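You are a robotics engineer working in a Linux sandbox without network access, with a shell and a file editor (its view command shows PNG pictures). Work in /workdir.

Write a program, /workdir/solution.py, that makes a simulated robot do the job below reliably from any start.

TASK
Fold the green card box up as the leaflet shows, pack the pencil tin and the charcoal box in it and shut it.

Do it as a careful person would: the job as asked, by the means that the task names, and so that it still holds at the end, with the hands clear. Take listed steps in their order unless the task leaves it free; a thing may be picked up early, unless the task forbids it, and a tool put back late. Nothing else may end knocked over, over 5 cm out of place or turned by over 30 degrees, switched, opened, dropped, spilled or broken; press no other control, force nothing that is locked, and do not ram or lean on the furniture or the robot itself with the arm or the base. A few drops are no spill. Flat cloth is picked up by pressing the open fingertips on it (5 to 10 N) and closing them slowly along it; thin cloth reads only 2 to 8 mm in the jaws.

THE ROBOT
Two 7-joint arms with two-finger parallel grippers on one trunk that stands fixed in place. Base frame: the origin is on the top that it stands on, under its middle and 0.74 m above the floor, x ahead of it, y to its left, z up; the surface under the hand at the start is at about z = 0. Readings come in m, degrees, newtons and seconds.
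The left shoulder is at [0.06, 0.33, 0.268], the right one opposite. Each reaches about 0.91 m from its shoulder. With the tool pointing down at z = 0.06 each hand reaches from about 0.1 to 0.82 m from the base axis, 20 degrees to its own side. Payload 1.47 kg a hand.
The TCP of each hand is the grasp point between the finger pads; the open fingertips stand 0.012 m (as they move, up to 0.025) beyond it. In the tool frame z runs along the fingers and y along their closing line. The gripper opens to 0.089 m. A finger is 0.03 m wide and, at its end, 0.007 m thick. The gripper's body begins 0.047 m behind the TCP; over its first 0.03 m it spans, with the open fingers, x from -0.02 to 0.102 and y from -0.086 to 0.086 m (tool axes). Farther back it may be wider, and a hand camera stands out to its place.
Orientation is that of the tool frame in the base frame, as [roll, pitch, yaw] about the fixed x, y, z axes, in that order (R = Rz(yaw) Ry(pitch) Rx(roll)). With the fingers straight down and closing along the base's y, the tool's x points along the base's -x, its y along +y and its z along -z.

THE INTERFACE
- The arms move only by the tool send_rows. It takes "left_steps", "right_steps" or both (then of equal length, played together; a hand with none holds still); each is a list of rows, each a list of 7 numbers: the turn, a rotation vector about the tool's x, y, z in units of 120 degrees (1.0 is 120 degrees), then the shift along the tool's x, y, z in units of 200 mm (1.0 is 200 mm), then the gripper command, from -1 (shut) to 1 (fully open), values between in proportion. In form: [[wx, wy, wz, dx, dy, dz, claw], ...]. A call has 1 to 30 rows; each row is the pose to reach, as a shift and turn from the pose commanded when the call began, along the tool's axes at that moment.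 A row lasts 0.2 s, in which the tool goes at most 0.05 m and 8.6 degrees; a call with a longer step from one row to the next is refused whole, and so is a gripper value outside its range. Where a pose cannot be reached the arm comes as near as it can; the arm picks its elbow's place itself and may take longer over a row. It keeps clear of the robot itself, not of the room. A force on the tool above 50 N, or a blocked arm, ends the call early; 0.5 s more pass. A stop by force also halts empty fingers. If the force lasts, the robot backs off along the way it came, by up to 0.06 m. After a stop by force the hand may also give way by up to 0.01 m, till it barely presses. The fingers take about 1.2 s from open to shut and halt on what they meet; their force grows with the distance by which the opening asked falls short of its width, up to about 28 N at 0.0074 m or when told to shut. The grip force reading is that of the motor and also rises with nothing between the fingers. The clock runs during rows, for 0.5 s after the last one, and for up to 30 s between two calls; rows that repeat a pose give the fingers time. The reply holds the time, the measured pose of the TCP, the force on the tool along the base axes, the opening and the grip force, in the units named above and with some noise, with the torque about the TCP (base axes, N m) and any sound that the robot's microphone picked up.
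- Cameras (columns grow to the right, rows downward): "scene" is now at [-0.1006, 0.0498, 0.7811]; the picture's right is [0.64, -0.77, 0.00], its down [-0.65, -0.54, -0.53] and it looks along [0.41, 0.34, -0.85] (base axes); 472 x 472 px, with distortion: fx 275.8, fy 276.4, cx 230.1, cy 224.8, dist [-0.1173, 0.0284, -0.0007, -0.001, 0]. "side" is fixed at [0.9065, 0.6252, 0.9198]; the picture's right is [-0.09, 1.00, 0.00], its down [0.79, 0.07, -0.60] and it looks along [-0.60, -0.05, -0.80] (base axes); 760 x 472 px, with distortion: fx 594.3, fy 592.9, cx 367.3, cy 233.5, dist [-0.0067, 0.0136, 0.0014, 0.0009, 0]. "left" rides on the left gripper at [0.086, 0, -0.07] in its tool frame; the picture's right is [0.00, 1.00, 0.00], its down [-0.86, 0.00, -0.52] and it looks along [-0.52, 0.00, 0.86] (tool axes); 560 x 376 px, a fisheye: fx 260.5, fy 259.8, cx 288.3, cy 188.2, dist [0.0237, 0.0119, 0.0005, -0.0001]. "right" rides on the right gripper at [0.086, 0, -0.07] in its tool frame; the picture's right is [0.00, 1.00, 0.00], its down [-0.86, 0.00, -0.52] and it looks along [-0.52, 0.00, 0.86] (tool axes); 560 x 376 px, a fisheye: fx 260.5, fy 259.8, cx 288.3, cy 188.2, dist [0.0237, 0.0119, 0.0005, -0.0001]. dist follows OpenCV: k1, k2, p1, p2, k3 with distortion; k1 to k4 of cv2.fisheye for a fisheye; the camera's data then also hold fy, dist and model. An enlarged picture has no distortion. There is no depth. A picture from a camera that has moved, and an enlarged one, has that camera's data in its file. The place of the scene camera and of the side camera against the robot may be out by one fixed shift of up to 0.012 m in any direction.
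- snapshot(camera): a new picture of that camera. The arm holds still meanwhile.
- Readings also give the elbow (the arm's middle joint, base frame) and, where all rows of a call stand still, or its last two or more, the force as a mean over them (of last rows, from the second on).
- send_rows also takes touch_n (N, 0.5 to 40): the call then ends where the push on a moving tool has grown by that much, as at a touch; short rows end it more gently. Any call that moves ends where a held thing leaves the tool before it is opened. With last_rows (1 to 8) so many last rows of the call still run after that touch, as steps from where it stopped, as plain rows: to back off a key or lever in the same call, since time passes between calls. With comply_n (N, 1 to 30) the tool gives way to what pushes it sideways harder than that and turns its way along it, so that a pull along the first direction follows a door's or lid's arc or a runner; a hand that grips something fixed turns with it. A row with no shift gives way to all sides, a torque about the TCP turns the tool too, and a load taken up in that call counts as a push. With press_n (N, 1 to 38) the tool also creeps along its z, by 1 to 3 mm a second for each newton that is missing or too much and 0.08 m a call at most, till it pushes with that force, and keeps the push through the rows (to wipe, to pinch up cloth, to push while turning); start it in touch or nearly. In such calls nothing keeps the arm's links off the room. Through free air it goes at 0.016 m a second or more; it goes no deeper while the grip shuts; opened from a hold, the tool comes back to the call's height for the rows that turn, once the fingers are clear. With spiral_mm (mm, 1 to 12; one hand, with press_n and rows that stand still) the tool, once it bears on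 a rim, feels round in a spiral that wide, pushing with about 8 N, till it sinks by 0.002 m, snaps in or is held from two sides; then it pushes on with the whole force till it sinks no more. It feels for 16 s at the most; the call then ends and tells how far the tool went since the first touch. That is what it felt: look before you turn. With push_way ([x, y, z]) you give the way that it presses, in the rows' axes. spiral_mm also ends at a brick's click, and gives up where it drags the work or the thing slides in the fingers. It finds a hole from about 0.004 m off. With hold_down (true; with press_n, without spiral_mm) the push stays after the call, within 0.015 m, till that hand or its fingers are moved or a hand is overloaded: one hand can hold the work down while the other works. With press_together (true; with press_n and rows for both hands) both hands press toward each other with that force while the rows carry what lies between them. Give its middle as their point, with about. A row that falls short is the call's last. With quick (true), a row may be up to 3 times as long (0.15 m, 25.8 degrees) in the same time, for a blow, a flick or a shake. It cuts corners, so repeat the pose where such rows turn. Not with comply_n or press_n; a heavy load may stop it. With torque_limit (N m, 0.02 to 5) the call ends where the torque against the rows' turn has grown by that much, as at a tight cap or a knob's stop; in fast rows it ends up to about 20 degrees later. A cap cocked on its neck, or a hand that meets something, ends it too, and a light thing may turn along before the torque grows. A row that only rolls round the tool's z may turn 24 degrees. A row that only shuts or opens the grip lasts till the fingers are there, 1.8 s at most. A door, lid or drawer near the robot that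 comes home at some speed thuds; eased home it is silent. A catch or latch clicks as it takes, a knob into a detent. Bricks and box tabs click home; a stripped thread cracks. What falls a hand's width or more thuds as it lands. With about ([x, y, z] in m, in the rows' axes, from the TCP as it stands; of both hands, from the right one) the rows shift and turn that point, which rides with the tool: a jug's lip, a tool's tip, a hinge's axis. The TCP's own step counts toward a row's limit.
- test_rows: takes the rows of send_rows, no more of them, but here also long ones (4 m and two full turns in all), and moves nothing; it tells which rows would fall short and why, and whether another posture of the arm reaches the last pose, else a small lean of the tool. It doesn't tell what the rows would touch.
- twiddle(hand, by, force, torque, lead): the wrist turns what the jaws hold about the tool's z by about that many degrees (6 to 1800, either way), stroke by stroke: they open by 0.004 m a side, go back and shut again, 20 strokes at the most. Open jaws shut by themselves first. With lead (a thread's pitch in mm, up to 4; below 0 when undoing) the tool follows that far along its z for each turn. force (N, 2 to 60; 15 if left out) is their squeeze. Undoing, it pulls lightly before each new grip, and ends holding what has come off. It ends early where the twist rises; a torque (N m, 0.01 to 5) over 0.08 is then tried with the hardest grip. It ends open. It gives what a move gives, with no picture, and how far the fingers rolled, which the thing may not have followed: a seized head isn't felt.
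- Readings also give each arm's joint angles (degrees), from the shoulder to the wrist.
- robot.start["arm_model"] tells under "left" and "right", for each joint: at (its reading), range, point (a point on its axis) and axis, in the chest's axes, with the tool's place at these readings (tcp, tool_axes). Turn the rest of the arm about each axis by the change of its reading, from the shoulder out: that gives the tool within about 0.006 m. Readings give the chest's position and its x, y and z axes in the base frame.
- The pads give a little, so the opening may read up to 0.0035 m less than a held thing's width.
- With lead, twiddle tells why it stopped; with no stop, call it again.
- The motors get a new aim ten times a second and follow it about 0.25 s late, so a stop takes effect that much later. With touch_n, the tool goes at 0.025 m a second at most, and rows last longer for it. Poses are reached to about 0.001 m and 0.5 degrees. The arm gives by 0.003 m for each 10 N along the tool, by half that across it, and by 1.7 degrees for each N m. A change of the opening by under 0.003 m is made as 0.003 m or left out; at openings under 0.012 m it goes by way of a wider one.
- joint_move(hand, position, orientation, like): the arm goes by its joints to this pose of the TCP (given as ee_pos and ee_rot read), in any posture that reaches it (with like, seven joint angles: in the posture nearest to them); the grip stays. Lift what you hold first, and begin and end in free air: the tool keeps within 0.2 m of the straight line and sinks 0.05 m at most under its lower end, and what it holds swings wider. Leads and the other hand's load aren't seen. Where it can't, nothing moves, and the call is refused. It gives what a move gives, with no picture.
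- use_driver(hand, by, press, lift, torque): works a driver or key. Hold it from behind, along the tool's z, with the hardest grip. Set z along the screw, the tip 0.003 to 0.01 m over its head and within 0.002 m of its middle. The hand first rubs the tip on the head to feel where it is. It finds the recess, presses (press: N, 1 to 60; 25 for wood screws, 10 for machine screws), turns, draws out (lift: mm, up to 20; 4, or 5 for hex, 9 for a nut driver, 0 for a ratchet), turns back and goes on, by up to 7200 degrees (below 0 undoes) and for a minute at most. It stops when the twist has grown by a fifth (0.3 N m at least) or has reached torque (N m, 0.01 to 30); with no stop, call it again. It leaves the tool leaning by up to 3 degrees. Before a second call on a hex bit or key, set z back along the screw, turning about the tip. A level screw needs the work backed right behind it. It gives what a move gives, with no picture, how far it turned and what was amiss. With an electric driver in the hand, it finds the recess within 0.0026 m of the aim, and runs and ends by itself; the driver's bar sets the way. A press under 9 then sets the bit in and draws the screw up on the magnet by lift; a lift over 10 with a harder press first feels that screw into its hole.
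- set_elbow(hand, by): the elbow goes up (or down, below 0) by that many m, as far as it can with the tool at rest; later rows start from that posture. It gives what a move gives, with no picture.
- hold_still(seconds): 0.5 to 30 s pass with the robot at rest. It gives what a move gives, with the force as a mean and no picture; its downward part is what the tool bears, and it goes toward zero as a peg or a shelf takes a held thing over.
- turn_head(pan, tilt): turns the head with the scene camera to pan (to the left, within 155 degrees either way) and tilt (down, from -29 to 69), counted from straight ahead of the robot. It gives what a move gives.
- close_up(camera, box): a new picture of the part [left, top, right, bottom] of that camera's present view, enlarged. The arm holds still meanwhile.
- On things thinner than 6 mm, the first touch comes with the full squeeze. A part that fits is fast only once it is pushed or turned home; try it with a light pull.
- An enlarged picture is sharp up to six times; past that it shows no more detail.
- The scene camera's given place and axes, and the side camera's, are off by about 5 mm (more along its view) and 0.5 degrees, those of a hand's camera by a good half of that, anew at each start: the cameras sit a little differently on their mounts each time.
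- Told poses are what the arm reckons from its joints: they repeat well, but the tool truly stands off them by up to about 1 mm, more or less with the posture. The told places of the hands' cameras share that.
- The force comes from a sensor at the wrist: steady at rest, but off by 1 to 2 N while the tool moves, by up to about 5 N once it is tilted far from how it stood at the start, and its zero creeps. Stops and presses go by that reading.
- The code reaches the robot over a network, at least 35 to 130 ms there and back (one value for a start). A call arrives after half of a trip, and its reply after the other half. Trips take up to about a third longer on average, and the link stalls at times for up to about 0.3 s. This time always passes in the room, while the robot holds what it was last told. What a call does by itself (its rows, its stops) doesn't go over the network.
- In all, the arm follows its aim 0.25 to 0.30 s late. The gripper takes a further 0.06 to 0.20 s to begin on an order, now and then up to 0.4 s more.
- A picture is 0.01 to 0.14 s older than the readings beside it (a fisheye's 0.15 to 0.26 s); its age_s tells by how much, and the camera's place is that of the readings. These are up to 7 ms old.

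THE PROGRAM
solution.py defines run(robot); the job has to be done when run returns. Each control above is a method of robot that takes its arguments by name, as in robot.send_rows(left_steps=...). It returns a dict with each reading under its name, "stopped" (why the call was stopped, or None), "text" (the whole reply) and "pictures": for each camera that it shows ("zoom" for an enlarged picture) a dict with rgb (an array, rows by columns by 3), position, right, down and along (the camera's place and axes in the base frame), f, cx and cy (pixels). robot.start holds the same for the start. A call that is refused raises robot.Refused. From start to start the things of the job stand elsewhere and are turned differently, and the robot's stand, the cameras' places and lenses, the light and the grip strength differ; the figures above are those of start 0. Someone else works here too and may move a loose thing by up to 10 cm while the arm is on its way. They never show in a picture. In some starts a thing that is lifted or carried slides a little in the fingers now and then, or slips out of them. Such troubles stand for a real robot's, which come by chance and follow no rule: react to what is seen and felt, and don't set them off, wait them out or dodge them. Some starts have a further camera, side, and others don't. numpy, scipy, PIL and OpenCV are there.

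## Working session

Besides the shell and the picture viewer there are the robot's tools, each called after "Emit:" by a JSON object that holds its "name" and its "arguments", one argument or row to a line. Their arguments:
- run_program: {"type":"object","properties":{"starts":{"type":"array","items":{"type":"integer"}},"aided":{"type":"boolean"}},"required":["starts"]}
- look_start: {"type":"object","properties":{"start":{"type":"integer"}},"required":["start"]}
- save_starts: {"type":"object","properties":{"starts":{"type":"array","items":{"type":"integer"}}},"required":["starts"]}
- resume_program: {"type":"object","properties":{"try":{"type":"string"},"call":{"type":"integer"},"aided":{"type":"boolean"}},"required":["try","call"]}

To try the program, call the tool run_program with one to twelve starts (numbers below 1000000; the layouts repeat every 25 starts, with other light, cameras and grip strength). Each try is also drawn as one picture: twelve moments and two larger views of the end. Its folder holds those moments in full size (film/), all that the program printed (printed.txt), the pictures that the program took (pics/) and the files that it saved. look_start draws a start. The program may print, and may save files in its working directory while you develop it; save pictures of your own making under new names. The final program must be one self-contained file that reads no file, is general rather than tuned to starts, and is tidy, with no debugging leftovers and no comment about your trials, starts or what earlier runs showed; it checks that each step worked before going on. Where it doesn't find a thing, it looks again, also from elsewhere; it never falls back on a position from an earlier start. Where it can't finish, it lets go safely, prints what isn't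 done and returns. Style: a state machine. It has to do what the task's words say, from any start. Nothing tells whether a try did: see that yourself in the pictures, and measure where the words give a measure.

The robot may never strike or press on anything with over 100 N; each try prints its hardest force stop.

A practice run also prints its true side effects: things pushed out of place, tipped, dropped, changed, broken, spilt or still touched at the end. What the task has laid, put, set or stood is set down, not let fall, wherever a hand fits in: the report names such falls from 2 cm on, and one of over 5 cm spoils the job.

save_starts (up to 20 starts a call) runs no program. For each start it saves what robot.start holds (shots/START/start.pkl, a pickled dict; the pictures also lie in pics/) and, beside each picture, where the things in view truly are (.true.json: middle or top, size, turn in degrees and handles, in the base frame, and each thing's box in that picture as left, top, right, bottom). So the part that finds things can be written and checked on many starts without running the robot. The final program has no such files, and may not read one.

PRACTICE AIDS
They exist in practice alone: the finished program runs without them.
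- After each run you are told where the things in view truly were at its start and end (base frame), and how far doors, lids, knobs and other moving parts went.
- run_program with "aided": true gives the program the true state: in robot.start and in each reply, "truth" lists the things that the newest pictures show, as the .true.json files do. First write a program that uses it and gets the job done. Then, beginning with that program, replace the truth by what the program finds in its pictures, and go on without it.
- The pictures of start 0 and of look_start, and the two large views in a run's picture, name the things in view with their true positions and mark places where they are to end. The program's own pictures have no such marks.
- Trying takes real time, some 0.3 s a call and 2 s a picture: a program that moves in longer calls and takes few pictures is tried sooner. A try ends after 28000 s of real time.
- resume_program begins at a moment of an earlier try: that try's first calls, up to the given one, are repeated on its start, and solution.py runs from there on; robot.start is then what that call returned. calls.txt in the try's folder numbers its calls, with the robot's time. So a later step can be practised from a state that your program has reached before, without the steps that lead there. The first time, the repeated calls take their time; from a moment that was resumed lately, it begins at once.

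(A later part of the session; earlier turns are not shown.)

```bash
cd /workdir && cat src/60_skills.py | head -260
```

```text
# ---------------------------------------------------------------------------------- handiwork

HOLD_FORCE, DRAG_FORCE, EAR_FOLD, GRASP_Z = 26, 8, 162, 0.004
BERTHS = (0.012, 0.03, 0.005)    # how far loose things are to be from the work: at first, and after failures
FOLDS = {"side": (152, 8, 4.5), "wing": (157, 8, 4.5), "flap": (112, 1, 16)}    # over-fold to, seconds there, hand's tilt


class Hands:
    """What the hands do to the box and to the loose things."""

    def __init__(self, arms, eyes):
        self.arms, self.eyes = arms, eyes
        self.station, self.planned, self.berth = None, None, None
        self.holding, self.push_way, self.source = None, None, None
        self.follows, self.stroked, self.idle_force = 0.65, set(), None

    def box(self):
        return self.eyes.box()

    def begin(self, station, berth=BERTHS[0]):
        self.station, self.planned, self.berth = station, self.box(), berth

    def obstacle(self, grace=0.0):
        """A loose thing that is in the way of the step in hand, or None."""
        others = {name: place for name, place in self.eyes.loose().items() if name != self.station.name or len(self.station.route) > 1}
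        return next((name for name, place in others.items() if self.station.room_for(name, place[None])[0] < self.berth - grace), None)

    def approach(self, hand, hover, then, within=FINE, views=4):
        """Takes the hand to hover(), a pose and opening by the box, and corrects it by a fresh look."""
        arms = self.arms
        for slack in (1.0, 0.15, 0.15):
            arms.travel(hand, *hover(), then)
            there = arms.aim[hand]
            self.eyes.look_at_box(within=within if slack == 1 else ROUGH, slack=slack, views=views)
            distance, angle = gap(self.box(), self.planned)
            if distance > 0.012 or angle > 4 or self.obstacle(0.008):
                raise Changed("something has been moved")
            if gap(there, arms.aim[hand])[0] < 0.005:
                return arms.move(hand, hover(), step=0.01)
        return arms.travel(hand, *hover(), then)

    # -- holding the card down

    def holds_for(self, station):
        return self.holding == (station.hands[STEADY], station.poses[0][0].tolist())

    def hold(self, station):
        arms, hand, M = self.arms, station.hands[STEADY], station.poses[0][0]
        if self.holding:
            return

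        def at(z):
            return self.box() @ shift(z=z) @ M

        self.approach(hand, lambda: (at(0.09), 0), [at(0.004)], ROUGH)
        if arms.move(hand, at(0.012), step=0.005, touch_n=6):
            raise Failed("something is in the holding hand's way")
        arms.move(hand, at(0.004), step=0.003)
        fingers = at(0)[:3, 2]
        self.push_way = unit(-UP - 0.35 * unit(fingers * [1, 1, 0]))
        arms.busy, self.holding = hand, (hand, M.tolist())
        force = HOLD_FORCE * min(1, (0.8 / norm((at(0)[:3, 3] - SHOULDER[hand])[:2])) ** 2.5)
        arms.move(hand, pause=10, press_n=force, hold_down=True, push_way=(at(0)[:3, :3].T @ self.push_way).tolist())
        if arms.force(hand)[2] < HOLD_FORCE / 2:
            raise Failed("the holding hand doesn't bear on the card")
        self.eyes.tie(hand)

    def release(self):
        """Tells whether a hand was holding the card down."""
        if not self.holding:
            return False
        arms, hand = self.arms, self.holding[0]
        path = pose(p=np.linspace(0, 0.08, 3)[:, None] * UP - 0.018 * self.push_way) @ arms.pose(hand)
        arms.make_room(hand, path, 0)
        self.eyes.tie(None)
        self.holding, arms.busy, arms.aim[hand] = None, None, arms.pose(hand)
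        arms.move(hand, *path, step=0.02)
        arms.arrive(hand, 0.003)
        return True

    # -- folding

    def land(self, hand, at, then, within=FINE):
        """Sets the fingertips on the table and tells at what height they met it; at(z) is the pose for a height."""
        arms = self.arms
        self.approach(hand, lambda: at(0.085), then, within)
        if arms.move(hand, at(0.025), at(0.007), step=0.005, touch_n=5):
            raise Failed("the fingers came down on something")
        arms.arrive(hand)
        self.idle_force = arms.force(hand)
        arms.move(hand, at(-0.004), step=0.003, touch_n=1.5)
        height = arms.aim[hand][2, 3] - at(0)[0][2, 3]
        if height > 0.0026 and self.station.name not in self.stroked:
            raise Failed("the fingers came down on the card")
        return height if height < 0.0026 else 0.001

    def bears(self, hand, crease, most):
        """Whether a lifted panel pushes back on the finger. From now on it may not lie flat."""
        self.stroked.add(self.station.name)
        return 1.2 < (self.arms.force(hand) - self.idle_force) @ (self.box() @ crease)[:3, 0] < most

    def fold(self, station):
        """Lifts a panel by its edge, folds it well past upright so that the crease takes a set, and lets it spring back."""
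        arms, hand, name, need = self.arms, station.hands[WORKING], station.name, station.stage.needs[1]
        goal, seconds, last_tilt = FOLDS[name.split()[-1]]
        crease, outline = PANELS[name][1:]
        first, last = apply(np.linalg.inv(crease), need.points[:2])
        length, crease = apply(np.linalg.inv(crease), outline)[:, 0].max(), crease @ shift(y=first[1])
        R, slide, width = crease[:3, :3].T @ station.turns[1], last[1] - first[1], need.width
        finger, radius = np.sign(R[0, 1]), (length + CARD) * sin(39) + 0.001

        def at(u, z, v=0.0, tilt=4.5):
            return self.box() @ crease @ tip(ry(tilt) @ R, (u, v, z), width, finger), width

        def lifting(angle):
            return at(length * cos(angle) - 0.0015 * sin(angle) - 0.011, table + (length + CARD) * sin(angle))

        def over(angle):
            return at(radius * cos(angle) + 0.0015 * sin(angle), table + 0.0015 + radius * sin(angle) - 0.0015 * cos(angle),
                      np.interp(angle, [85, 115], [0, slide]), last_tilt)

        def stand_up():
            """Tells whether the finger jammed on the way."""
            return arms.move(hand, at(0.002, table + radius, tilt=last_tilt), step=0.005, turn=3, pause=1, touch_n=7)

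        def folded():
            u, _, z = apply(np.linalg.inv(self.box() @ crease) @ arms.pose(hand), [tip_offset(arms.width(hand), finger)])[0]
            return np.degrees(np.arctan2(z - table - 0.0015, u) + np.arcsin(0.0015 / np.hypot(u, z)))

        if self.eyes.angles[name] < 45:
            table = self.land(hand, lambda z: at(length + 0.012, z), self.box() @ station.poses[1])
            for top in (30, 39, 39, 39, 39):
                arms.move(hand, at(length + 0.002, table), at(length - 0.0055, table), *map(lifting, np.linspace(0, top, 9)), pause=3)
                if self.bears(hand, crease, 9.5) and top > 35 and not stand_up():
                    break
                arms.move(hand, at(length + 0.008, table + length * sin(top)), at(length + 0.008, table + 0.0005), pause=1)
            else:
                raise Failed(f"the {name} doesn't come up")
        else:
            table, outside = 0.0007, length * cos(self.eyes.angles[name]) + 0.016
            self.approach(hand, lambda: at(outside, 0.085), self.box() @ station.poses[1])
            arms.move(hand, at(outside, table + radius), step=0.01)
            if stand_up():
                raise Failed(f"the {name} doesn't give way")
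        angle = goal
        arms.move(hand, *map(over, np.linspace(90, angle, 9)[1:]), step=0.02, pause=1)
        while folded() < goal - 1 and angle < goal + 20:
            angle += min(8, 1.2 * (goal - folded()))
            arms.move(hand, over(angle), pause=2)
        arms.wait(seconds)
        arms.move(hand, *map(over, np.arange(angle - 15, 114, -15)),
                  *[at(u, z, slide, last_tilt) for u, z in ((0, radius), (0.012, radius), (0.025, 0.085))], step=0.02)

    def ear(self, station):
        """Sweeps an ear round its upright crease with the shut fingers, then sets its side wall upright again."""
        arms, hand, R = self.arms, station.hands[WORKING], station.turns[1]
        s, end = np.sign(station.stage.needs[1].points[0, :2])

        def at(angle, off=0.0015, z=0.01):
            along, outward = np.array([-s * sin(angle), end * cos(angle), 0]), np.array([s * cos(angle), end * sin(angle), 0])
            corner = np.clip(4 * R.T @ outward, -1, 1) * [0.015, 0.012, 0]
            return self.box() @ tip(R, np.array([s * 0.0865, end * 0.0782, z]) + 0.042 * along + off * outward + R @ corner)

        def beside(x, z):
            return self.box() @ tip(R, (s * (x + (0.015 if abs(R[0, 0]) > 0.5 else 0.012)), end * 0.05, z))

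        start = np.clip(self.eyes.angles[station.name] + 3, -25, 55)
        self.approach(hand, lambda: (at(start, 0.022, 0.075), 0), self.box() @ station.poses[1])
        if arms.move(hand, at(start, 0.022), step=0.005, touch_n=5):
            raise Failed("the fingers came down on something")
        arms.move(hand, *map(at, np.linspace(start, 90, 8)), *map(at, np.linspace(90, EAR_FOLD, 8)[1:]))
        arms.wait(5)
        arms.move(hand, *map(at, np.linspace(EAR_FOLD, 70, 6)[1:]), at(70, z=0.075), beside(0.11, 0.075), beside(0.11, 0.035))
        arms.move(hand, beside(0.085, 0.035), step=0.01, pause=1)
        arms.move(hand, beside(0.11, 0.035), beside(0.11, 0.085), step=0.02)

    def front_wall(self, station):
        """Stands the front wall up, rolls its top and the inner wall over the ears, and presses the tabs into their slots."""
        arms, hand, crease = self.arms, station.hands[WORKING], PANELS["front wall"][1]
        R, length = crease[:3, :3].T @ station.turns[1], 0.1025
        outer = np.sign(R[0, 1])

        def at(u, z, tilt=6.5, width=0.04, finger=outer):
            return self.box() @ crease @ tip(ry(tilt) @ R, (u, 0, z), width, finger), width

        def arc(hinge, radius, angles):
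            return [at(hinge + radius * cos(a) - 0.0015 * sin(a), table + (radius + 0.002) * sin(a)) for a in angles]

        def top(angle, depth=0.0):
            return at(-0.002 - 0.021 * sin(angle) + (0.002 - depth) * cos(angle),
                      0.0507 + 0.021 * cos(angle) + (0.002 - depth) * sin(angle), 2)

        def inner(u, z, tilt=0.0, width=0.028):
            return at(u, z, tilt, width, -outer)

        def rolling(angle):
            u, z = -0.0066 - 0.041 * cos(angle) - 0.0005 * sin(angle), 0.0515 - 0.041 * sin(angle) + 0.0005 * cos(angle)
            across = np.array([0.002 - u, z - np.interp(angle, [10, 68], [0.025, 0.0135])])
            return inner(u, z, heading(across), norm(across))

        def lift_end():
            """Breaks the upper crease, then lifts the whole strip by its end."""
            for _ in range(3):
                enter = [at(u, table) for u in (length + 0.002, length - 0.0055, length - 0.011)]
                arms.move(hand, *enter, *arc(0.0525, 0.039, np.linspace(0, 48, 11)), pause=1)
                arms.move(hand, at(length + 0.008, table + 0.029), at(length + 0.008, table + 0.0005), pause=1)
                arms.move(hand, *enter, *arc(0, length - 0.013, np.r_[0, np.linspace(0, 45, 12)]), pause=3)
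                if self.bears(hand, crease, 8):
                    return
                arms.move(hand, at(length + 0.008, 0.065), at(length + 0.008, table + 0.0005), pause=1)
            raise Failed("the front wall doesn't come up")

        wall, steep = np.cumsum([self.eyes.angles[name] for name in ("front wall", "wall top", "inner wall")])[::2]
        if wall < 45:
            if steep < 50:
                table = self.land(hand, lambda z: at(length + 0.012, z), self.box() @ station.poses[1])
                lift_end()
                rise = [(0.062, 0.032), (0.047, 0.03), (0.036, 0.035)]
            else:
                outside = 0.049 * cos(wall) + 0.053 * max(cos(steep), 0) + 0.018
                rise = [(0.049 * cos(a) - 0.005, 0.002 + 0.046 * sin(a)) for a in np.linspace(max(wall, 0), 45, 5)]
                self.approach(hand, lambda: at(outside, 0.1, width=0.07), self.box() @ station.poses[1])
                arms.move(hand, at(outside, rise[0][1], width=0.07), at(outside, rise[0][1]), step=0.008)
            arms.move(hand, *[at(u, z) for u, z in rise], at(0.022, 0.041), at(0.002, 0.044), step=0.006, pause=15)
            arms.move(hand, at(0.002, 0.058), at(0, 0.071), *[top(a, 0.007) for a in np.linspace(0, 75, 13)[1:]])
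            arms.wait(8)
            arms.move(hand, *map(top, (60, 30, 0)), at(0.04, 0.085), at(0.08, 0.085), inner(0.055, 0.085, 38, 0.054), pause=1)
        else:
            self.approach(hand, lambda: inner(0.08, 0.1, 38, 0.054), self.box() @ station.poses[1])
            arms.move(hand, inner(0.055, 0.085, 38, 0.054))
        path = ((0.02, 0.084), (-0.005, 0.082), (-0.027, 0.074), (-0.042, 0.06))
        arms.move(hand, *[inner(u, z, 38, 0.054) for u, z in path], step=0.008, pause=1)
        arms.move(hand, *map(rolling, (10, 25, 40, 55)), step=0.004, turn=4, pause=1)
        arms.move(hand, inner(-0.022, 0.012), inner(-0.0235, 0.0048), step=0.004, pause=1)
        for _ in range(4):
            arms.move(hand, inner(-0.006, 0.0075, width=0), pause=1)
            pinched = arms.grip(hand, 0)
            if pinched < 0.0125:
                break
            arms.move(hand, inner(-pinched - 0.001, 0.0075, width=pinched + 0.007), pause=3)
        arms.move(hand, inner(-0.018, 0.007, width=0.032), pause=1)
        arms.move(hand, inner(-0.018, 0.085, width=0.032), step=0.02)
        if pinched > 0.0125:
            raise Failed("the inner wall doesn't come home")
        arms.move(hand, inner(-0.008, 0.075, width=0), inner(-0.008, 0.06, width=0), pause=1)
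        arms.move(hand, inner(-0.008, 0.05, width=0), step=0.003, touch_n=2)
        arms.move(hand, pause=20, press_n=15)
        arms.lift(hand, 0.11)

    def back_wall(self, station):
        """One hand tips the tray, the other reaches under the lid and carries it up and over to set the back wall's crease."""
        arms, (steady, hand) = self.arms, station.hands
        grip = tip(station.turns[0], (0, FRONT_WALL_Y, 0.03))

        def at(y, z):
            return self.box() @ tip(station.turns[1], (0, y, z))

        self.take_wall(steady, grip, self.box() @ station.poses[0])
        self.approach(hand, lambda: (at(0.36, 0.1), 0), self.box() @ station.poses[1], ROUGH)
        held = arms.aim[steady]
```

```bash
cd /workdir && cat src/60_skills.py | tail -n +261
```

```text
        self.eyes.tie(None)
        arms.move(steady, shift(z=0.002) @ self.box() @ about(rx(12), (0, -0.083, 0)) @ np.linalg.inv(self.box()) @ held, turn=3)
        if arms.move(hand, at(0.36, 0.015), step=0.005, touch_n=5):
            raise Failed("the fingers came down on something")
        arms.move(hand, at(0.268, 0.015), step=0.025, pause=1)
        arms.move(steady, held, turn=3, pause=1)
        path = ((0.268, 0.03), (0.262, 0.055), (0.245, 0.085), (0.22, 0.11), (0.19, 0.13), (0.165, 0.135),
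                (0.16, 0.1), (0.145, 0.06), (0.135, 0.03), (0.115, 0.033), (0.1, 0.038), (0.085, 0.04))
        arms.move(hand, *[at(y, z) for y, z in path], step=0.01)
        arms.wait(8)
        arms.move(hand, at(0.13, 0.04), at(0.18, 0.06), at(0.22, 0.08), at(0.26, 0.12), step=0.02)
        self.leave_wall(steady)

    def lid(self, station):
        """One hand swings the lid over and down; the other backs the box, then tucks the flap in behind the front wall."""
        arms, (steady, hand) = self.arms, station.hands
        wall, lid = self.eyes.angles["back wall"], self.eyes.angles["lid"]

        def face(y, z, tilt):
            return self.box() @ tip(leaning(90, tilt, 180), (0, y, z), x=-0.015)

        def on_lid(wall, lid, along, off=0.008):
            way, out = np.array([0, cos(wall + lid), sin(wall + lid)]), np.array([0, sin(wall + lid), -cos(wall + lid)])
            hinge = np.array([0, 0.0815 + 0.0494 * cos(wall), 0.0015 + 0.0494 * sin(wall)])
            return self.box() @ tip(station.turns[1], hinge + along * way + off * out)

        def swing(*path):
            steps = [q for a, b in zip(path, path[1:]) for q in np.linspace(a, b, 5)[1:]]
            arms.move(hand, *[on_lid(*q) for q in steps], step=0.02, pause=1)

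        self.approach(steady, lambda: (face(-0.12, 0.11, 25), 0), self.box() @ station.poses[0])
        if arms.move(steady, face(-0.11, 0.04, 25), step=0.005, touch_n=5):
            raise Failed("the fingers came down on something")
        arms.busy = steady
        self.approach(hand, lambda: (on_lid(wall - 3, lid - 7, 0.1, 0.03), 0), self.box() @ station.poses[1], ROUGH, views=0)
        arms.move(steady, face(-0.084, 0.04, 25), step=0.01)
        swing((wall - 3, lid - 7, 0.085), (max(wall, 60), max(lid, 22), 0.08), (max(wall, 78), max(lid, 22), 0.075),
              (90, max(lid, 22), 0.07), (90, max(lid, 40), 0.064), (90, 55, 0.06), (90, 65, 0.058), (90, 73, 0.058))
        arms.move(steady, face(-0.1, 0.04, 25), face(-0.1, 0.058, 10), step=0.01)
        arms.move(steady, face(-0.068, 0.058, 10), step=0.003, pause=1)
        swing((90, 73, 0.058), (90, 78, 0.059), (90, 83, 0.06), (90, 88, 0.061), (90, 92, 0.062))
        arms.move(steady, face(-0.11, 0.06, 10), step=0.01)
        swing((90, 92, 0.062), (90, 97, 0.064), (90, 102, 0.066))
        arms.wait(3)
        arms.lift(hand, 0.15, step=0.01)
        arms.lift(steady, 0.13)
        arms.busy = None

    # -- moving the box

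    def take_wall(self, hand, grip, then):
        arms = self.arms
        self.approach(hand, lambda: (shift(z=0.06) @ self.box() @ grip, 0.035), then, ROUGH)
        if arms.move(hand, self.box() @ grip, step=0.005, touch_n=4):
            raise Failed("the fingers came down on the wall")
        arms.busy = hand
        if not 0.0005 < arms.grip(hand, 0) < 0.013:
            raise Failed("the fingers don't hold the wall")
        self.eyes.tie(hand)

    def leave_wall(self, hand):
        self.eyes.tie(None)
        self.arms.busy = None
        self.arms.grip(hand, 0.035)
        self.arms.lift(hand, 0.12)

    def slide(self, route):
        """Takes the box by a wall and slides it along the route, as far as one grip reaches."""
        def reached(choice):
            free = self.arms.room.fit(choice[0], flat(route) @ choice[1], 0.035)[2]
            count = np.argmin(np.r_[free > 0, False])
            return count, min(free[:count].min(initial=1), ENOUGH), self.eyes.knows_camera(choice[0])

        hand, grip = max(itertools.product(HANDS, wall_grips(self.eyes.angles)), key=reached)
        route = route[:reached((hand, grip))[0]]
        if len(route) < 2:
            raise Failed("no grip takes the box along its way")
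        self.take_wall(hand, grip, flat(route) @ grip)
        card = apply(flat(route[::2]), card_points(self.eyes.angles, 0.05)).reshape(-1, 3)
        if apart(self.arms.balls(OTHER[hand]), (card, 0.0)) < 0.03:
            self.arms.give_way(OTHER[hand], (card, 0.0))
        self.arms.make_room(hand, flat(route) @ grip, 0.035)
        self.arms.move(hand, *flat(route[1:]) @ grip, step=0.015, turn=4, pause=1)
        self.leave_wall(hand)
        self.eyes.place = route[-1]

    def nudge(self, goal):
        """Turns the flat blank as the goal lies by pushing its edge, if a hand can, and tells whether one did."""
        arms, room, options = self.arms, self.arms.room, []
        turn, card = wrap(goal[2] - self.eyes.place[2]), card_points(self.eyes.angles, 0.05)
        for (edge, pivot, sign), part in itertools.product(edge_pushes(), (1, 0.5)):
            motion = about(rz(np.linspace(0, part * turn, 5)), pivot)
            places = place_of(self.box() @ motion)
            left = card_room(room, card, rectangle(0.15, 0.15), places)
            for hand, camera in itertools.product(HANDS, range(0, 360, 90) if sign * turn > 0 else []):
                stroke = motion @ edge @ tip(down(camera), (-0.007 if camera % 180 else -0.015, 0, 0))
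                poses = self.box() @ np.array([pose(p=-0.012 * edge[:3, 0]) @ stroke[0], *stroke])
                free = min(room.fit(hand, np.vstack([poses, shift(z=HOVER) @ poses[[0, -1]]]), 0)[2].min(),
                           room.on_table(poses[:, :3, 3]).min() - 0.01, left[2:].min() - 0.005, AMPLE)
                options.append((cramped(free) + norm(places[-1, :2] - goal[:2]) + 0.1 * (part < 1), hand, np.linalg.inv(self.box()) @ poses, motion[-1]))
        cost, hand, stroke, motion = min(options, key=lambda option: option[0])
        if np.isinf(cost):
            return False
        table = self.land(hand, lambda z: (self.box() @ shift(z=z) @ stroke[0], 0), self.box() @ stroke, ROUGH)
        arms.move(hand, *self.box() @ shift(z=table + 0.0003) @ stroke, step=0.005, pause=1)
        arms.lift(hand, 0.12)
        self.eyes.place = place_of(self.box() @ motion)
        self.eyes.look_at_box(slack=4)
        return True

    def drag(self, goal):
        """Draws the flat blank toward the goal with the open fingertips; it follows them only in part."""
        arms, origin = self.arms, self.eyes.place
        for part in (1, 0.6, 0.3):
            wanted = part * (goal - origin) * [1, 1, 0]
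            stroke = wanted / self.follows
            spots = apply(self.box(), DRAG_SPOTS) - np.clip(stroke - wanted, -0.04, 0.04) / 2 * (abs(DRAG_SPOTS[:, 1:2]) < 0.11)
            spots = spots[np.minimum(arms.room.on_table(spots), arms.room.on_table(spots + stroke)) > 0.04]
            strokes = np.array([[tip(down(camera), spot + s * stroke + z * UP, 0.06) for s in (0, 0.5, 1) for z in (0, HOVER)]
                                for spot in spots for camera in range(0, 360, 30)])
            free = np.array([arms.room.fit(hand, strokes, 0.06)[2].min(-1) for hand in HANDS]).T
            if free.max() > ENOUGH * (part - 0.3):
                break
        else:
            raise Failed("no hand can draw the blank along its way")
        best, which = np.unravel_index(np.argmax(np.minimum(free, AMPLE)), free.shape)
        hand, start = HANDS[which], strokes[best, 0]
        self.approach(hand, lambda: (shift(z=0.08) @ start, 0.06), strokes[best], ROUGH)
        arms.move(hand, shift(z=0.03) @ start, step=0.02)
        arms.move(hand, shift(z=-0.004) @ start, step=0.004, touch_n=2)
        if arms.aim[hand][2, 3] > start[2, 3] + 0.006:
            raise Failed("the fingers came down on something")
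        arms.move(hand, pause=8, press_n=DRAG_FORCE)
        arms.move(hand, pose(p=stroke) @ arms.aim[hand], step=0.005, pause=1, press_n=DRAG_FORCE)
        arms.lift(hand, 0.12)
        self.eyes.place = origin + wanted
        self.eyes.look_at_box(slack=3)
        if norm(stroke) > 0.03:
            self.follows = np.clip(dot(self.eyes.place - origin, stroke) / dot(stroke, stroke), 0.5, 0.9)

    # -- the loose things

    def grasp_room(self, name, hand, grasps, places):
        """For each place of the thing and each grasp, the room that the hand has."""
        poses = flat(places)[:, None] @ grasps
        centres, radii, free = self.arms.room.fit(hand, poses, ITEMS[name][1] + 0.024)
        return np.minimum(free, apart(some((centres, radii), LOWER_BALLS), (self.eyes.solid_points(name, 0.008, 0.012), -0.003)))

    def pick(self, name, hand, grasp):
        """Takes the thing up by this grasp, a pose in its own frame."""
        arms, eyes, width, planned = self.arms, self.eyes, ITEMS[name][1], self.eyes.items[name]
        arms.travel(hand, shift(z=0.09) @ flat(planned) @ grasp, 0.08, [flat(planned) @ grasp])
        shots = [eyes.shot(hand)]
        if not eyes.spot_item(name, shots, planned):
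            eyes.find_item(name, shots)
            raise Changed(f"the {name} has been moved")
        distance, angle = gap(flat(planned), flat(eyes.items[name]))
        if distance > 0.02 or angle > 15 or self.grasp_room(name, hand, grasp[None], eyes.items[name][None]).max() < 0:
            raise Changed(f"the {name} has been moved")
        M = flat(eyes.items[name]) @ grasp
        arms.move(hand, (shift(z=0.06) @ M, width + 0.024), step=0.015)
        if arms.move(hand, M, step=0.005, touch_n=4) and arms.aim[hand][2, 3] > M[2, 3] + 0.006:
            raise Failed(f"the fingers came down on the {name}")
        if not -0.005 < arms.grip(hand, 0) - width < 0.0015:
            raise Failed(f"the fingers don't hold the {name}")
        arms.loaded, self.source = hand, (name, M)
        eyes.taken.add(name)
        arms.move(hand, shift(z=0.04) @ M, step=0.015)

    def set_down(self, name, M):
        """Lowers the thing in hand to that pose of the hand, and lets go of it once it lies there."""
        arms, hand, width = self.arms, self.arms.loaded, ITEMS[name][1]
        above = arms.aim[hand][2, 3]
        if arms.width(hand) < width - 0.006:
            raise Failed(f"the {name} is no longer in the fingers")
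        arms.move(hand, shift(z=-0.008) @ M, step=0.004, touch_n=3)
        if 0.005 < arms.aim[hand][2, 3] - M[2, 3] < 0.03:
            arms.move(hand, pause=15, press_n=8)
        if arms.aim[hand][2, 3] - M[2, 3] > 0.014:
            raise Failed(f"the {name} came down on something")
        arms.loaded = None
        arms.grip(hand, width + 0.012)
        arms.lift(hand, above + 0.02)
        arms.grip(hand, 0.08)

    def put(self, name, M, place):
        """Sets the thing in hand down on the table at a place; M is the hand's pose there."""
        self.arms.travel(self.arms.loaded, shift(z=0.04) @ M, 0, [M])
        self.set_down(name, M)
        self.eyes.items[name] = place
        self.eyes.taken.discard(name)

    def put_in_box(self, name, M):
        """Sets the thing in hand down in the box, where M is the hand's pose, and looks whether it lies in its place."""
        hand, eyes = self.arms.loaded, self.eyes

        def at(z):
            return shift(z=z) @ self.box() @ M

        self.approach(hand, lambda: (at(0.07), 0), [at(0)], ROUGH)
        self.set_down(name, at(0))
        eyes.items[name] = place = place_of(self.box() @ shift(y=PACKED_Y[name]))
        shots = [eyes.shot(hand)]
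        if not eyes.spot_item(name, shots, place):
            eyes.find_item(name, shots)
        corners = apply(np.linalg.inv(flat(place)) @ flat(eyes.items[name]), rectangle(*ITEMS[name][:2]))
        if (abs(corners).max(0) > (0.088, ITEMS[name][1] / 2 + 0.016, 1)).any():
            raise Failed(f"the {name} doesn't lie in its place")

    def unload(self):
        """Takes a thing that is still in the fingers back to where it came from; one that is lost counts as loose again."""
        arms, hand, (name, M) = self.arms, self.arms.loaded, self.source
        place = self.eyes.items[name]
        if arms.width(hand) > ITEMS[name][1] - 0.006:
            arms.aim[hand] = arms.pose(hand)
            arms.lift(hand, 0.1)
            return self.put(name, M, place)
        arms.loaded = None
        self.eyes.taken.discard(name)
        self.eyes.items[name] = place_of(arms.pose(hand))
        arms.lift(hand, 0.16)
        arms.grip(hand, 0.08)
        return self.eyes.find_item(name, [self.eyes.shot(hand)])


def item_grasps(name, tilts):
    """Grasps across the thing's width, in its own frame, the plainest first."""
    return np.array([tip(ry(tilt) @ down(camera), (x, 0, GRASP_Z + 0.015 * sin(abs(tilt))), ITEMS[name][1])
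                     for tilt in tilts for x in (0, 0.02, -0.02) for camera in (0, 180)])
```

```bash
cd /workdir && cat src/55_eyes.py
```

```text
# ---------------------------------------------------------------------------------- keeping track

TABLE_DEPTH = 0.75
ROUGH, FINE = 0.004, 0.0013


def page_points(scale, spacing=0.03):
    return rim(LEAFLET.mean(0) + (LEAFLET - LEAFLET.mean(0)) * scale, spacing)[0]


def item_shape(name):
    length, width, height = ITEMS[name]
    on = [rim(rectangle(length - inset, width - inset, z), spacing)[0]
          for inset, z, spacing in ((0.008, height, 0.014), (0.008, 0.005, 0.035), (0.028, height, 0.01))]
    return np.vstack(on), rim(rectangle(length + 0.026, width + 0.026, height / 2), 0.02)[0]


def card_shape(angles):
    edge = np.nonzero(OUTLINE.cut & (OUTLINE.points[:, 2] == 0))[0][::4]
    beside = OUTLINE.points[edge] + 0.012 * OUTLINE.outward[edge]
    return card_points(angles, 0.08, inset=0.004), beside[(OUTLINE.panel_at(beside) < 0) & (max(angles.values()) < 10)]


def near_edge(shots):
    """A pose on the table's edge behind the robot, with y across the table."""
    def step(lines):
        strips = [[(x, side * y, 0) for x in np.arange(-0.9, 0.9, 0.04) for y in (0.008, 0.025)] for side in (1, -1)]
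        table, floor = (sum(shot.evidence("table", apply(flat(lines), strip)) for shot in shots) for strip in strips)
        return (np.maximum(table, 0) * np.maximum(-floor, 0)).sum(-1)

    lines = np.array([place_of(flat((0, 0, yaw)) @ shift(y=-back)) for yaw in range(-180, 1, 2) for back in np.arange(0.05, 0.5, 0.01)])
    lines = lines[apply(np.linalg.inv(flat(lines)), list(SHOULDER.values()))[..., 1].min(-1) > 0.04]
    scores = in_parts(step, lines, 300)
    return flat(lines[scores > 0.97 * scores.max()].mean(0)) if scores.max() > 6 else None


def table_places(table, step, turns):
    places = np.array([(x, y, 0) for x in np.arange(-0.4, 1, step) for y in np.arange(-1, 1, step)])
    across = coordinates(np.linalg.inv(table), places)[1]
    places = places[(across > 0) & (across < TABLE_DEPTH) & (norm(places) < 1.05)]
    return np.vstack([places + [0, 0, yaw] for yaw in turns])


def page_border(shots, places, widths=(0.003, 0.006)):
    """For each place of the leaflet, how much of its page's border the pictures show there."""
    points, along = rim(LEAFLET, 0.015)
    outward = np.cross(along, unit(np.cross(*np.diff(LEAFLET[:3], axis=0))))
    inside, outside = (np.array([shot.evidence("leaflet", apply(flat(places), points + side * width * outward))
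                                 for shot in shots for width in widths]) for side in (-1, 1))
    return (np.maximum(inside, 0) * np.maximum(-outside, 0)).sum(0).mean(-1) / len(widths)


def fit_page(shots, place, reach=(0.03, 5)):
    """The leaflet's place near this one that suits the pictures best, and how much of its border they show."""
    for step in ((0.015, 5), (0.005, 1.5), (0.0015, 0.5)):
        places = grid(place, reach, step)
        scores = in_parts(lambda part: page_border(shots, part, np.array([0.5, 1]) * (step[0] + 0.004)), places, 500)
        place, reach = places[np.argmax(scores)], step
    return place, scores.max()


def find_leaflet(scenes, closer, table):
    """The leaflet's place, or None: a white page on the table that faces the robot and has green pictures on it."""
    places = table_places(table, 0.04, range(0, 360, 15))
    places = places[(Room.to_robot(apply(flat(places), page_points(1, 0.1))).min(-1) > 0.03) & (dot(flat(places)[:, :3, 1], places * [1, 1, 0]) > 0)]
    shape = np.vstack([page_points(scale, 0.05) for scale in (0.94, 0.75, 0.5)]), page_points(1.1)
    pictures, found = np.vstack([page_points(scale, 0.015) for scale in np.arange(0.1, 0.9, 0.1)]), []
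    for place, white in locate(scenes, "leaflet", shape, places, (0.04, 15), 6):
        place, border = fit_page(scenes, place, (0.045, 10))
        if 0.04 < max((shot.evidence("card", apply(flat(place), pictures)) > 0).mean() for shot in scenes) < 0.5:
            found.append((place, border + 0.3 * white + fit_page(closer, place)[1]))
    place, score = max(found, key=lambda entry: entry[1], default=(None, 0))
    return place if score > 0.65 else None


class Eyes:
    """What is known of the box and the loose things, and the looks that keep it up to date."""

    def __init__(self, arms):
        self.arms, arms.clutter = arms, self.solid_points
        self.place, self.angles, self.items = None, dict.fromkeys(PANELS, 0.0), {}
        self.mounts, self.covariance = np.zeros(12), np.diag(SPREADS ** 2)
        self.taken, self.tied, self.page = set(), None, None

    def box(self):
        """The box's pose; while a hand holds it, it goes where that hand goes."""
        if not self.tied:
            return flat(self.place)
        hand, position = self.tied
        return flat(self.place + (self.arms.pose(hand)[:3, 3] - position) * [1, 1, 0])

    def tie(self, hand):
        if self.place is not None:
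            self.place = place_of(self.box())
        self.tied = (hand, self.arms.pose(hand)[:3, 3]) if hand else None

    def state(self):
        return np.r_[place_of(self.box()), list(self.angles.values()), self.mounts]

    def knows_camera(self, hand):
        return np.diag(self.covariance)[MOUNT[hand]][3:].max() < 0.0015 ** 2

    def loose(self):
        return {name: place for name, place in self.items.items() if name not in self.taken}

    def solid_points(self, without=None, above=-1.0, spacing=0.03):
        points = [np.array([[9.0, 0, 0.05]])]
        if self.place is not None:
            points.append(apply(self.box(), card_points(self.angles, spacing)))
        points += [apply(flat(place), rim(rectangle(*ITEMS[name]), 0.02)[0]) for name, place in self.loose().items() if name != without]
        return np.vstack([part[part[:, 2] > above] for part in points])

    # -- taking pictures

    def robot_balls(self):
        """Balls that cover the robot and its load."""
        sets = [fixed_balls(), *map(self.arms.balls, HANDS)]
        if self.arms.loaded:
            sets.append((apply(self.arms.pose(self.arms.loaded), LOAD), np.full(len(LOAD), LOAD_RADIUS)))
        return joined(*sets)

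    def with_leaflet(self, balls):
        if not self.arms.room:
            return balls
        page = apply(self.arms.room.leaflet, np.vstack([page_points(scale) for scale in (0.9, 0.7, 0.5, 0.3, 0.1)]))
        return joined(balls, (page, np.full(len(page), 0.024)))

    def shot(self, camera):
        shot = Shot(self.arms.call("snapshot", camera=camera)["pictures"][camera], self.robot_balls(), camera if camera in HANDS else None)
        shot.balls, shot.camera = self.with_leaflet(shot.robot), camera_of(shot, np.r_[np.zeros(ANGLES.stop), self.mounts])
        return shot

    def sight(self, M, points, screens):
        """From 0 to 1, how well the camera of a hand at this pose sees the points."""
        camera = M @ HAND_CAMERA
        x, y, z = coordinates(np.linalg.inv(camera), points)
        seen = (abs(np.arctan2(x, z)) < 0.95) & (abs(np.arctan2(y, z)) < 0.66) & ~hidden(camera[:3, 3], points, screens)
        return (seen * np.minimum(1, 0.2 / norm(points - camera[:3, 3])) ** 0.5).mean()

    def glance(self, points):
        """Pictures from the hands that see something of the points from where they are."""
        return [self.shot(hand) for hand in HANDS if self.sight(self.arms.pose(hand), points, self.with_leaflet(self.robot_balls())) > 0.12]

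    def view(self, points, earlier=()):
        """Takes a free hand to where its camera sees the points well, and otherwise than in the earlier shots."""
        arms, options, count, random = self.arms, [], 400, self.arms.random
        middle, size = points.mean(0), norm(points - points.mean(0)).max()
        for hand in (hand for hand in HANDS if hand != arms.busy):
            now, width, other = polar(hand, arms.aim[hand], arms.joints(hand)), arms.opening[hand], arms.balls(OTHER[hand])
            lean = np.maximum(0, random.uniform(-40, 40, count))
            R = rz(heading(middle - SHOULDER[hand])) @ ry(-lean) @ down(random.uniform(-140, 140, count) * cos(2 * lean))
            aims = middle + random.normal(0, 0.05, (count, 3)) * [1, 1, 0]
            distance = random.uniform(0.18, 0.3 + size, (count, 1))
            poses = pose(R, aims - distance * (R @ HAND_CAMERA[:3, 2]) - R @ HAND_CAMERA[:3, 3])
            poses = poses[(poses[:, 2, 3] > 0.1) & (poses[:, 2, 3] < TRAVEL_Z)]
            free = arms.clearance(hand, poses, width, self.solid_points(), other if arms.busy else None)
            for M in poses[(free > MARGINS + 0.005).all(-1)]:
                mine = posture(hand, M, width)[:2]
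                worth = self.sight(M, points, joined(fixed_balls(), other, mine)) - 0.3 * (apart(mine, other) < MARGINS[-1])
                worth += 0.2 * (self.knows_camera(hand) or any(shot.hand == hand for shot in earlier))
                worth += 0.005 * min([70] + [gap(shot.told, M @ HAND_CAMERA)[1] for shot in earlier if shot.hand])
                options.append((worth - 0.004 * rows_between(now, polar(hand, M, solve(hand, M))), hand, M))
        for _, hand, M in sorted(options, key=lambda option: -option[0])[:20:5]:
            try:
                arms.travel(hand, M, arms.opening[hand])
                return self.shot(hand)
            except Cramped:
                continue
        raise Failed("no hand finds a place to look from")

    # -- finding things

    def survey(self):
        """Finds the table's edge, the leaflet and the blank with the head's camera, then looks closely at all things."""
        arms, shots = self.arms, [self.shot(camera) for camera in (*HANDS, "scene")]
        pan, tilt = arms.reading["head pan, tilt"]
        for turn in (35, -35, 70, -70, None):
            table = near_edge(shots[2:])
            leaflet = None if table is None else find_leaflet(shots[2:], shots[:2], table)
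            if leaflet is not None:
                break
            if turn is None:
                raise Failed("the table and the leaflet are not to be seen")
            arms.call("turn_head", pan=float(np.clip(pan + turn, -150, 150)), tilt=float(min(tilt, 60)))
            shots.append(self.shot("scene"))
        arms.room = Room(table, TABLE_DEPTH, flat(leaflet))
        for shot in shots:
            shot.balls = self.with_leaflet(shot.robot)
        self.page = fit_page(shots[-1:], leaflet)[0]
        self.place_leaflet(shots[:2])
        self.place = locate(shots, "card", card_shape(self.angles), table_places(table, 0.04, range(0, 360, 15)), (0.04, 15), 6)[0][0]
        arms.room.covers(apply(self.box(), rectangle(0.27, 0.37)))
        self.spot_items(shots)
        shots += self.look_at_box(within=0.0008, shots=shots[:2])
        if not self.place_leaflet([shot for shot in dict.fromkeys(shots) if shot.hand]):
            self.place_leaflet([self.view(apply(arms.room.leaflet, page_points(1)))])
        for name in ITEMS:
            if name not in self.items:
                self.find_item(name, shots)

    def place_leaflet(self, shots):
        """Tells whether these pictures from the hands show the leaflet well, and takes its place from them."""
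        place, shown = fit_page(shots, place_of(self.arms.room.leaflet))
        if shown > 0.3:
            self.arms.room.leaflet = flat(place)
        return shown > 0.3

    def watch_leaflet(self):
        """Takes note of it if the head's camera no longer sees the leaflet where it did."""
        room, shots = self.arms.room, [self.shot("scene")]
        place, shown = fit_page(shots, self.page, (0.105, 30))
        if shown > max(0.2, 0.1 + page_border(shots, self.page)):
            room.leaflet, self.page = flat(place) @ np.linalg.inv(flat(self.page)) @ room.leaflet, place

    def track(self, shots, worked, slack):
        """Fits the box to the pictures: from where it should be, else from wherever nearby there is green in its shape."""
        def fit_from(state, slack, loose=(), **options):
            doubt = np.zeros(len(SPREADS))
            doubt[PLACE], doubt[ANGLES], doubt[[CREASE[name] for name in loose]] = slack * SPREADS[PLACE], SPREADS[ANGLES], 5
            return Fit(shots, state, self.covariance + np.diag(doubt ** 2), **options)

        state, creases = self.state(), sets_of(worked)[0] if worked else []
        loose = creases[:1] if worked == "front wall" else creases
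        fit = fit_from(state, slack, loose)
        if not fit.sure() or fit.spreads[:2].max() > ROUGH or fit.found.mean() < 0.72:
            places = np.vstack([grid(state[PLACE] + [0, 0, turn], (0.14, 40), (0.02, 10)) for turn in (0, 180)[:1 + (state[ANGLES].max() < 10)]])
            for place, _ in locate(shots, "card", card_shape(self.angles), places, (0.02, 10), 2):
                other = fit_from(np.r_[place, state[PLACE.stop:]], slack + 1, loose)
                fit = other if other.score > fit.score + 8 else fit
        if worked:
            for start in (fit.state, state):
                other = fit_from(swing(shots, start, worked), slack, creases, reaches=(9, 6, 4, 3, 3))
                fit = other if other.score > fit.score + 6 else fit
                if norm(fit.state[:2] - state[:2]) < 0.005:
                    break
        return fit

    def look_at_box(self, worked=None, within=ROUGH, slack=1.0, shots=None, views=4):
        """Finds the box to within that distance, and the angles of the creases that were worked on. Returns its shots.
        Without further views it only makes the best of what the hands see from where they are."""
        for attempt in range(views + 1):
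            points = apply(self.box(), np.vstack([card_points(self.angles, 0.06), card_points(self.angles, 0.008, [worked or "floor"])]))
            shots = shots + [self.view(points, shots)] if attempt else shots or self.glance(points)
            if not shots:
                continue
            fit = self.track(shots, worked, slack)
            if not fit.sure() and attempt and len(shots) > 1 and (last := self.track(shots[-1:], worked, slack)).sure():
                fit, shots = last, shots[-1:]
            if not fit.sure():
                continue
            self.tie(self.tied and self.tied[0])
            self.place = fit.state[PLACE]
            shown = not worked or (fit.spreads[CREASE[worked]] < 2.5 and fit.count(worked)[0] > max(3, fit.count(worked)[1])
                                   and abs(fit.state[CREASE[worked]] - self.angles[worked]) < 15)
            self.angles.update({name: fit.state[CREASE[name]] for name in (sets_of(worked)[0] if worked else [])})
            if fit.spreads[:2].max() < within and fit.spreads[2] < 500 * within and shown or attempt > 2:
                self.mounts, self.covariance = fit.state[ANGLES.stop:], fit.covariance.copy()
                self.covariance[ANGLES] = self.covariance[:, ANGLES] = 0
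                self.spot_items(shots)
                return shots
        if views:
            raise Failed("the box is not to be seen")
        return shots

    def spot_items(self, shots):
        """Takes note of the loose things that these pictures show."""
        for name in ITEMS:
            if name not in self.taken:
                self.spot_item(name, shots, self.items.get(name), 0.72, 0.72)

    def spot_item(self, name, shots, near=None, least=0.52, least_there=0.05):
        """Tells whether one of the pictures shows the thing, near that place or anywhere, and takes note of it.
        Right at that place a lesser likeness will do, as glare may wash out a part of it."""
        room, found = self.arms.room, []
        places = table_places(np.linalg.inv(room.table), 0.02, range(0, 180, 30)) if near is None else grid(near, (0.14, 90), (0.02, 30))
        places = places[(room.to_leaflet(places * [1, 1, 0]) > 0.015) & (room.to_robot(places * [1, 1, 0]) > 0.01)]
        for shot in shots:
            eye = shot.camera[:3, 3]
            if len(steep := places[norm(places[:, :2] - eye[:2]) < 1.6 * eye[2]]):
                place, score = locate([shot], name, item_shape(name), steep, (0.02, 30), 3)[0]
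                there = near is not None and np.less(gap(flat(place), flat(near)), (0.015, 12)).all()
                if score > (least_there if there else least):
                    found.append((score - 0.3 * norm(eye - place * [1, 1, 0]), place))
        if found:
            self.items[name] = max(found, key=lambda entry: entry[0])[1]
            room.covers(apply(flat(self.items[name]), rectangle(*ITEMS[name][:2])))
        return bool(found)

    def find_item(self, name, shots):
        """Looks for a thing all over the table, each time at the nearest part that the pictures haven't shown."""
        room, last = self.arms.room, self.items.get(name, self.place) * [1, 1, 0]
        spots = table_places(np.linalg.inv(room.table), 0.03, [0])
        spots = spots[(room.to_furniture(spots) > 0.03) & (room.to_robot(spots) > 0.02)]
        for _ in range(7):
            if self.spot_item(name, shots):
                return
            shown = sum(shot.evidence("anything", spots) * np.minimum(1, 0.3 / norm(spots - shot.camera[:3, 3])) ** 2 for shot in shots)
            spot = spots[np.argmin(norm(spots - last) + 0.5 * np.minimum(shown, 2))]
            shots = shots + [self.view(spots[norm(spots - spot) < 0.12], shots)]
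        raise Failed(f"the {name} is not to be seen")
```

```bash
cd /workdir && cat fake.py && cat fk.py t_res.py t_lf.py; cat /tmp/s.py; ls /tmp/wka /tmp/fk
```

```text
"""kinematic stand-in for the robot, to catch plain bugs"""
import sys,pickle,os; sys.path.insert(0,'/workdir')
import dev; from dev import *; from geo import truth
def audit(h,P,Q,w):
    j=JOB[0]; room=j.arms.room; who=[f.function+':'+str(f.lineno) for f in inspect.stack(0) if f.filename.endswith('sol.py') and f.function not in('call','move')]
    if not room or 'leaflet' in ' '.join(who): return
    c,r,g=room.gaps(h,P,w,Q); g[:,:2]+=room.caution; o=j.arms.balls(OTHER[h]); arms=np.minimum(apart(some((c,r),0,ARM_BALLS),o),apart(some((c,r),ARM_BALLS),some(o,0,ARM_BALLS)))
    g=np.c_[g,arms]; i,k=np.unravel_index(np.argmin(g[1:]),g[1:].shape); i+=1
    if g[i,k]<0.002: print('# AUDIT',N[0]+1,who[0],j.hands.station and j.hands.station.name,h,'lim robot hleaf eleaf hwall ewall arms'.split()[k],round(g[i,k]*1000),np.round(apply(np.linalg.inv(j.eyes.box())@P[i],[tip_offset(w)])[0]*1000))
class Fake:
    class Refused(Exception): pass
    def __init__(s,n):
        s.start=pickle.load(open(f'shots/{n}/start.pkl','rb')); s.start['truth']=list(truth(n).values()); s.r={k:v for k,v in s.start.items() if k not in('pictures','truth')}
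        s.M={h:pose(Rotation.from_euler('xyz',s.r[h+'_ee_rot'],degrees=True).as_matrix(),s.r[h+'_ee_pos']) for h in HANDS}
    def hold_still(s,seconds): return dict(s.r)
    def set_elbow(s,hand,by): s.r[hand+"_joint angles"]=solve(hand,s.M[hand])*MIRROR[hand]; return dict(s.r)
    def snapshot(s,camera): return dict(s.r,pictures=s.start['pictures'])
    def send_rows(s,**k):
        for h in HANDS:
            if h+'_steps' in k:
                R=np.array(k[h+'_steps']); P=[s.M[h]]+[s.M[h]@pose(spin(r[:3]*120),r[3:6]*.2) for r in R]
                for a,b in zip(P,P[1:]): assert gap(a,b)[0]<.05 and gap(a,b)[1]<8.6,gap(a,b)
                q=np.array(s.r[h+'_joint angles'])*MIRROR[h]
                Q=[]
                for M in P: q=solve(h,M,q); Q.append(q)
                audit(h,np.array(P),np.array(Q),(R[-1,6]+1)*.0445)
                s.r[h+'_joint angles']=q*MIRROR[h]
                M=s.M[h]=P[-1]; w=(R[-1,6]+1)*.0445; s.r['time']+=.2*len(R)+.6
                who=[f.function for f in inspect.stack(0)]
                if w<.001 and 'take_wall' in who: w=.003
                if w<.001 and (JOB[0].arms.loaded or 'pick' in who): w=.039
                F=[0,0,26] if 'press_n' in k else [0,0,0]
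                if ('fold' in who or 'front_wall' in who) and 'land' not in who: F=s.M[h][:3,1]*5*np.sign(dot(s.M[h][:3,1],M[:3,3]-apply(JOB[0].eyes.box(),[(0,.235*('wing' in JOB[0].hands.station.name),0)])[0]))
                s.r.update({h+'_ee_pos':M[:3,3],h+'_ee_rot':Rotation.from_matrix(M[:3,:3]).as_euler('xyz',degrees=True),h+'_gripper_width':w,h+'_elbow':posture(h,M,w)[0][2],h+'_ft_force':F})
        return dict(s.r)
class E(Eyes):
    def survey(self):
        from offl import nominal_room
        c=TH['green card box']['centre']; s=1 if (c[1]<0 or c[0]<0.1) else 0
        self.arms.room=nominal_room(s,TH,None); self.place=true_place(); self.items={n:pl(TH[n]) for n in ITEMS}
    def look_at_box(self,worked=None,within=ROUGH,slack=1.0,shots=None,views=4):
        points=apply(self.box(),card_points(self.angles,0.05))
        if not self.glance(points): self.view(points)
    def spot_item(self,*a): return True
    def watch_leaflet(self): pass
r=Fake(int(sys.argv[1])); D='/tmp/fk/'+sys.argv[1]; os.system(f'rm -rf {D}; mkdir -p {D}'); os.chdir(D); dev.main(r,eyes=E,tries=4)
"""resume a job pickle on the kinematic stand-in"""
import sys,pickle,os; sys.path.insert(0,'/workdir')
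import dev; from dev import *; from geo import truth
src=open('/workdir/fake.py').read().split("r=Fake(")[0]; exec(src)
def load(path):
    job,name,n,th=pickle.load(open(path,'rb')); TH.update(th); N[0]=n
    r=Fake(0); r.r=dict(job.arms.reading); r.r={k:v for k,v in r.r.items() if k not in('truth','heard') and 'reach' not in k}; r.r['stopped']=None; r.M={h:job.arms.pose(h) for h in HANDS}; job.arms.robot=r; JOB[0]=job
    job.eyes.__class__=E
    return job
"""t_res.py job.pkl [until] : go on from a pickle on the kinematic stand-in"""
from fk import *
job=load(os.path.abspath(sys.argv[1])); os.makedirs('/tmp/wk',exist_ok=True); os.chdir('/tmp/wk')
pickle.dump(0,open('x','wb'))
state=job.choose
while state:
    S=job.hands.station; name=state.__name__
    if S and name in('crease','pack','shift_box','clear'): print('#',name,job.hands.obstacle() or '',S.name,S.hands[1],round(S.room*1000),st(place_of(job.eyes.box())),'->',st(S.place),{k:st(v) for k,v in job.eyes.loose().items()})
    if len(sys.argv)>2 and sys.argv[2] in job.done: break
    try: state=state()
    except Failed as f: print('# TROUBLE',name,f); state=job.after(f)
print('# END',job.remaining())
from fk import *
job=load(os.path.abspath(sys.argv[1])); os.makedirs('/tmp/wk'+sys.argv[3],exist_ok=True); os.chdir('/tmp/wk'+sys.argv[3])
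room=job.arms.room; room.leaflet=shift(y=float(sys.argv[2]))@room.leaflet; room.covers(apply(room.leaflet,rectangle(.42,.193)))
_t=Arms.travel
def travel(self,hand,goal,width,then=()):
    try: return _t(self,hand,goal,width,then)
    except Cramped:
        ends=np.array([self.aim[hand],goal]); print('# FAILED',hand,N[0],[f.function for f in inspect.stack(0)][1:4],'busy',self.busy,'loaded',self.loaded)
        for M in ends: print('#',polar(hand,M,solve(hand,M)),np.round(solve(hand,M)))
        print('# now',np.round(self.joints(hand)),'other',polar(OTHER[hand],self.aim[OTHER[hand]],self.joints(OTHER[hand])))
        for r in self.clearance(hand,ends,width,self.clutter(),self.balls(OTHER[hand])): print('#',np.round(r*1000))
        print('# alone',bool(self.way(hand,goal,width,None)),bool(self.way(hand,goal,width,None,.6)))
        self.robot=None; self.reading.pop('pictures',0); pickle.dump((job,hand,goal,width),open('stuck.pkl','wb')); sys.exit()
Arms.travel=travel
state=job.choose
while state:
    try: state=state()
    except Failed as f: print('# TROUBLE',f); state=job.after(f)
import sys; sys.path.insert(0,'/workdir')
from fk import *
job,hand,goal,width=pickle.load(open(sys.argv[1],'rb')); a=job.arms; o=a.balls(OTHER[hand])
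t=time.time(); print([bool(a.way(hand,goal,width,o,c)) for c in (1,.8,.6)],time.time()-t)
W=a.way(hand,goal,width,None)
if W and len(sys.argv)>2:
  for poses,j in W:
    for M,r in list(zip(poses,a.clearance(hand,np.array(poses),width,a.clutter(),o)))[::3]: print(np.round(polar(hand,M,j),2),np.round(r*1000))
  print(np.round(o[0]*1000)[:18].tolist())
/tmp/fk:
0
1
10
11
12
13
14
15
16
17
18
19
2
20
21
22
24
28
4
5
6
7
8
9
job_002.pkl
job_008.pkl
job_009.pkl
job_010.pkl
job_011.pkl
job_012.pkl
job_018.pkl
job_019.pkl
job_024.pkl
job_026.pkl
job_027.pkl
job_028.pkl
job_029.pkl
job_030.pkl
job_032.pkl
job_035.pkl
job_038.pkl
job_039.pkl
job_040.pkl
job_041.pkl
job_042.pkl
job_043.pkl
job_045.pkl
job_046.pkl
job_053.pkl
job_055.pkl
job_058.pkl
job_059.pkl
job_064.pkl
job_066.pkl
job_067.pkl
job_069.pkl
job_072.pkl
job_073.pkl
job_075.pkl
job_078.pkl
job_082.pkl
job_084.pkl
job_087.pkl
job_088.pkl
job_089.pkl
job_098.pkl
job_099.pkl
job_101.pkl
job_102.pkl
job_103.pkl
job_104.pkl
job_107.pkl
job_113.pkl
job_116.pkl
job_125.pkl
job_127.pkl
job_129.pkl
job_134.pkl
job_140.pkl
job_141.pkl
job_142.pkl
job_145.pkl
job_148.pkl
job_151.pkl
job_154.pkl
job_161.pkl
job_162.pkl
job_163.pkl
job_165.pkl
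job_168.pkl
job_169.pkl
job_171.pkl
job_173.pkl
job_174.pkl
job_176.pkl
job_177.pkl
job_183.pkl
job_184.pkl
job_186.pkl
job_190.pkl
job_192.pkl
job_194.pkl
job_195.pkl
job_196.pkl
job_199.pkl
job_201.pkl
job_204.pkl
job_205.pkl
job_206.pkl
job_208.pkl
job_209.pkl
job_211.pkl
job_212.pkl
job_219.pkl
job_224.pkl
job_225.pkl
job_227.pkl
job_232.pkl
job_234.pkl
job_235.pkl
job_237.pkl
job_240.pkl
job_242.pkl
job_245.pkl
job_247.pkl
job_250.pkl
job_251.pkl
job_255.pkl
job_257.pkl
job_259.pkl
job_260.pkl
job_263.pkl
job_265.pkl
job_268.pkl
job_270.pkl
job_271.pkl
job_276.pkl
job_279.pkl
job_284.pkl
job_286.pkl
job_288.pkl
job_289.pkl
job_293.pkl
job_294.pkl
job_297.pkl
job_298.pkl
job_307.pkl
job_310.pkl
job_311.pkl
job_316.pkl
job_318.pkl
job_322.pkl
job_323.pkl
job_324.pkl
job_339.pkl
job_341.pkl
job_343.pkl
job_347.pkl
job_349.pkl
job_360.pkl
job_361.pkl
job_364.pkl
job_366.pkl
job_374.pkl
job_376.pkl
job_383.pkl
job_386.pkl
job_392.pkl
job_393.pkl
job_398.pkl
job_412.pkl
shot_001.pkl
shot_003.pkl
shot_004.pkl
shot_005.pkl
shot_006.pkl
shot_007.pkl
shot_008.pkl
shot_009.pkl
shot_010.pkl
shot_011.pkl

/tmp/wka:
stuck.pkl
```

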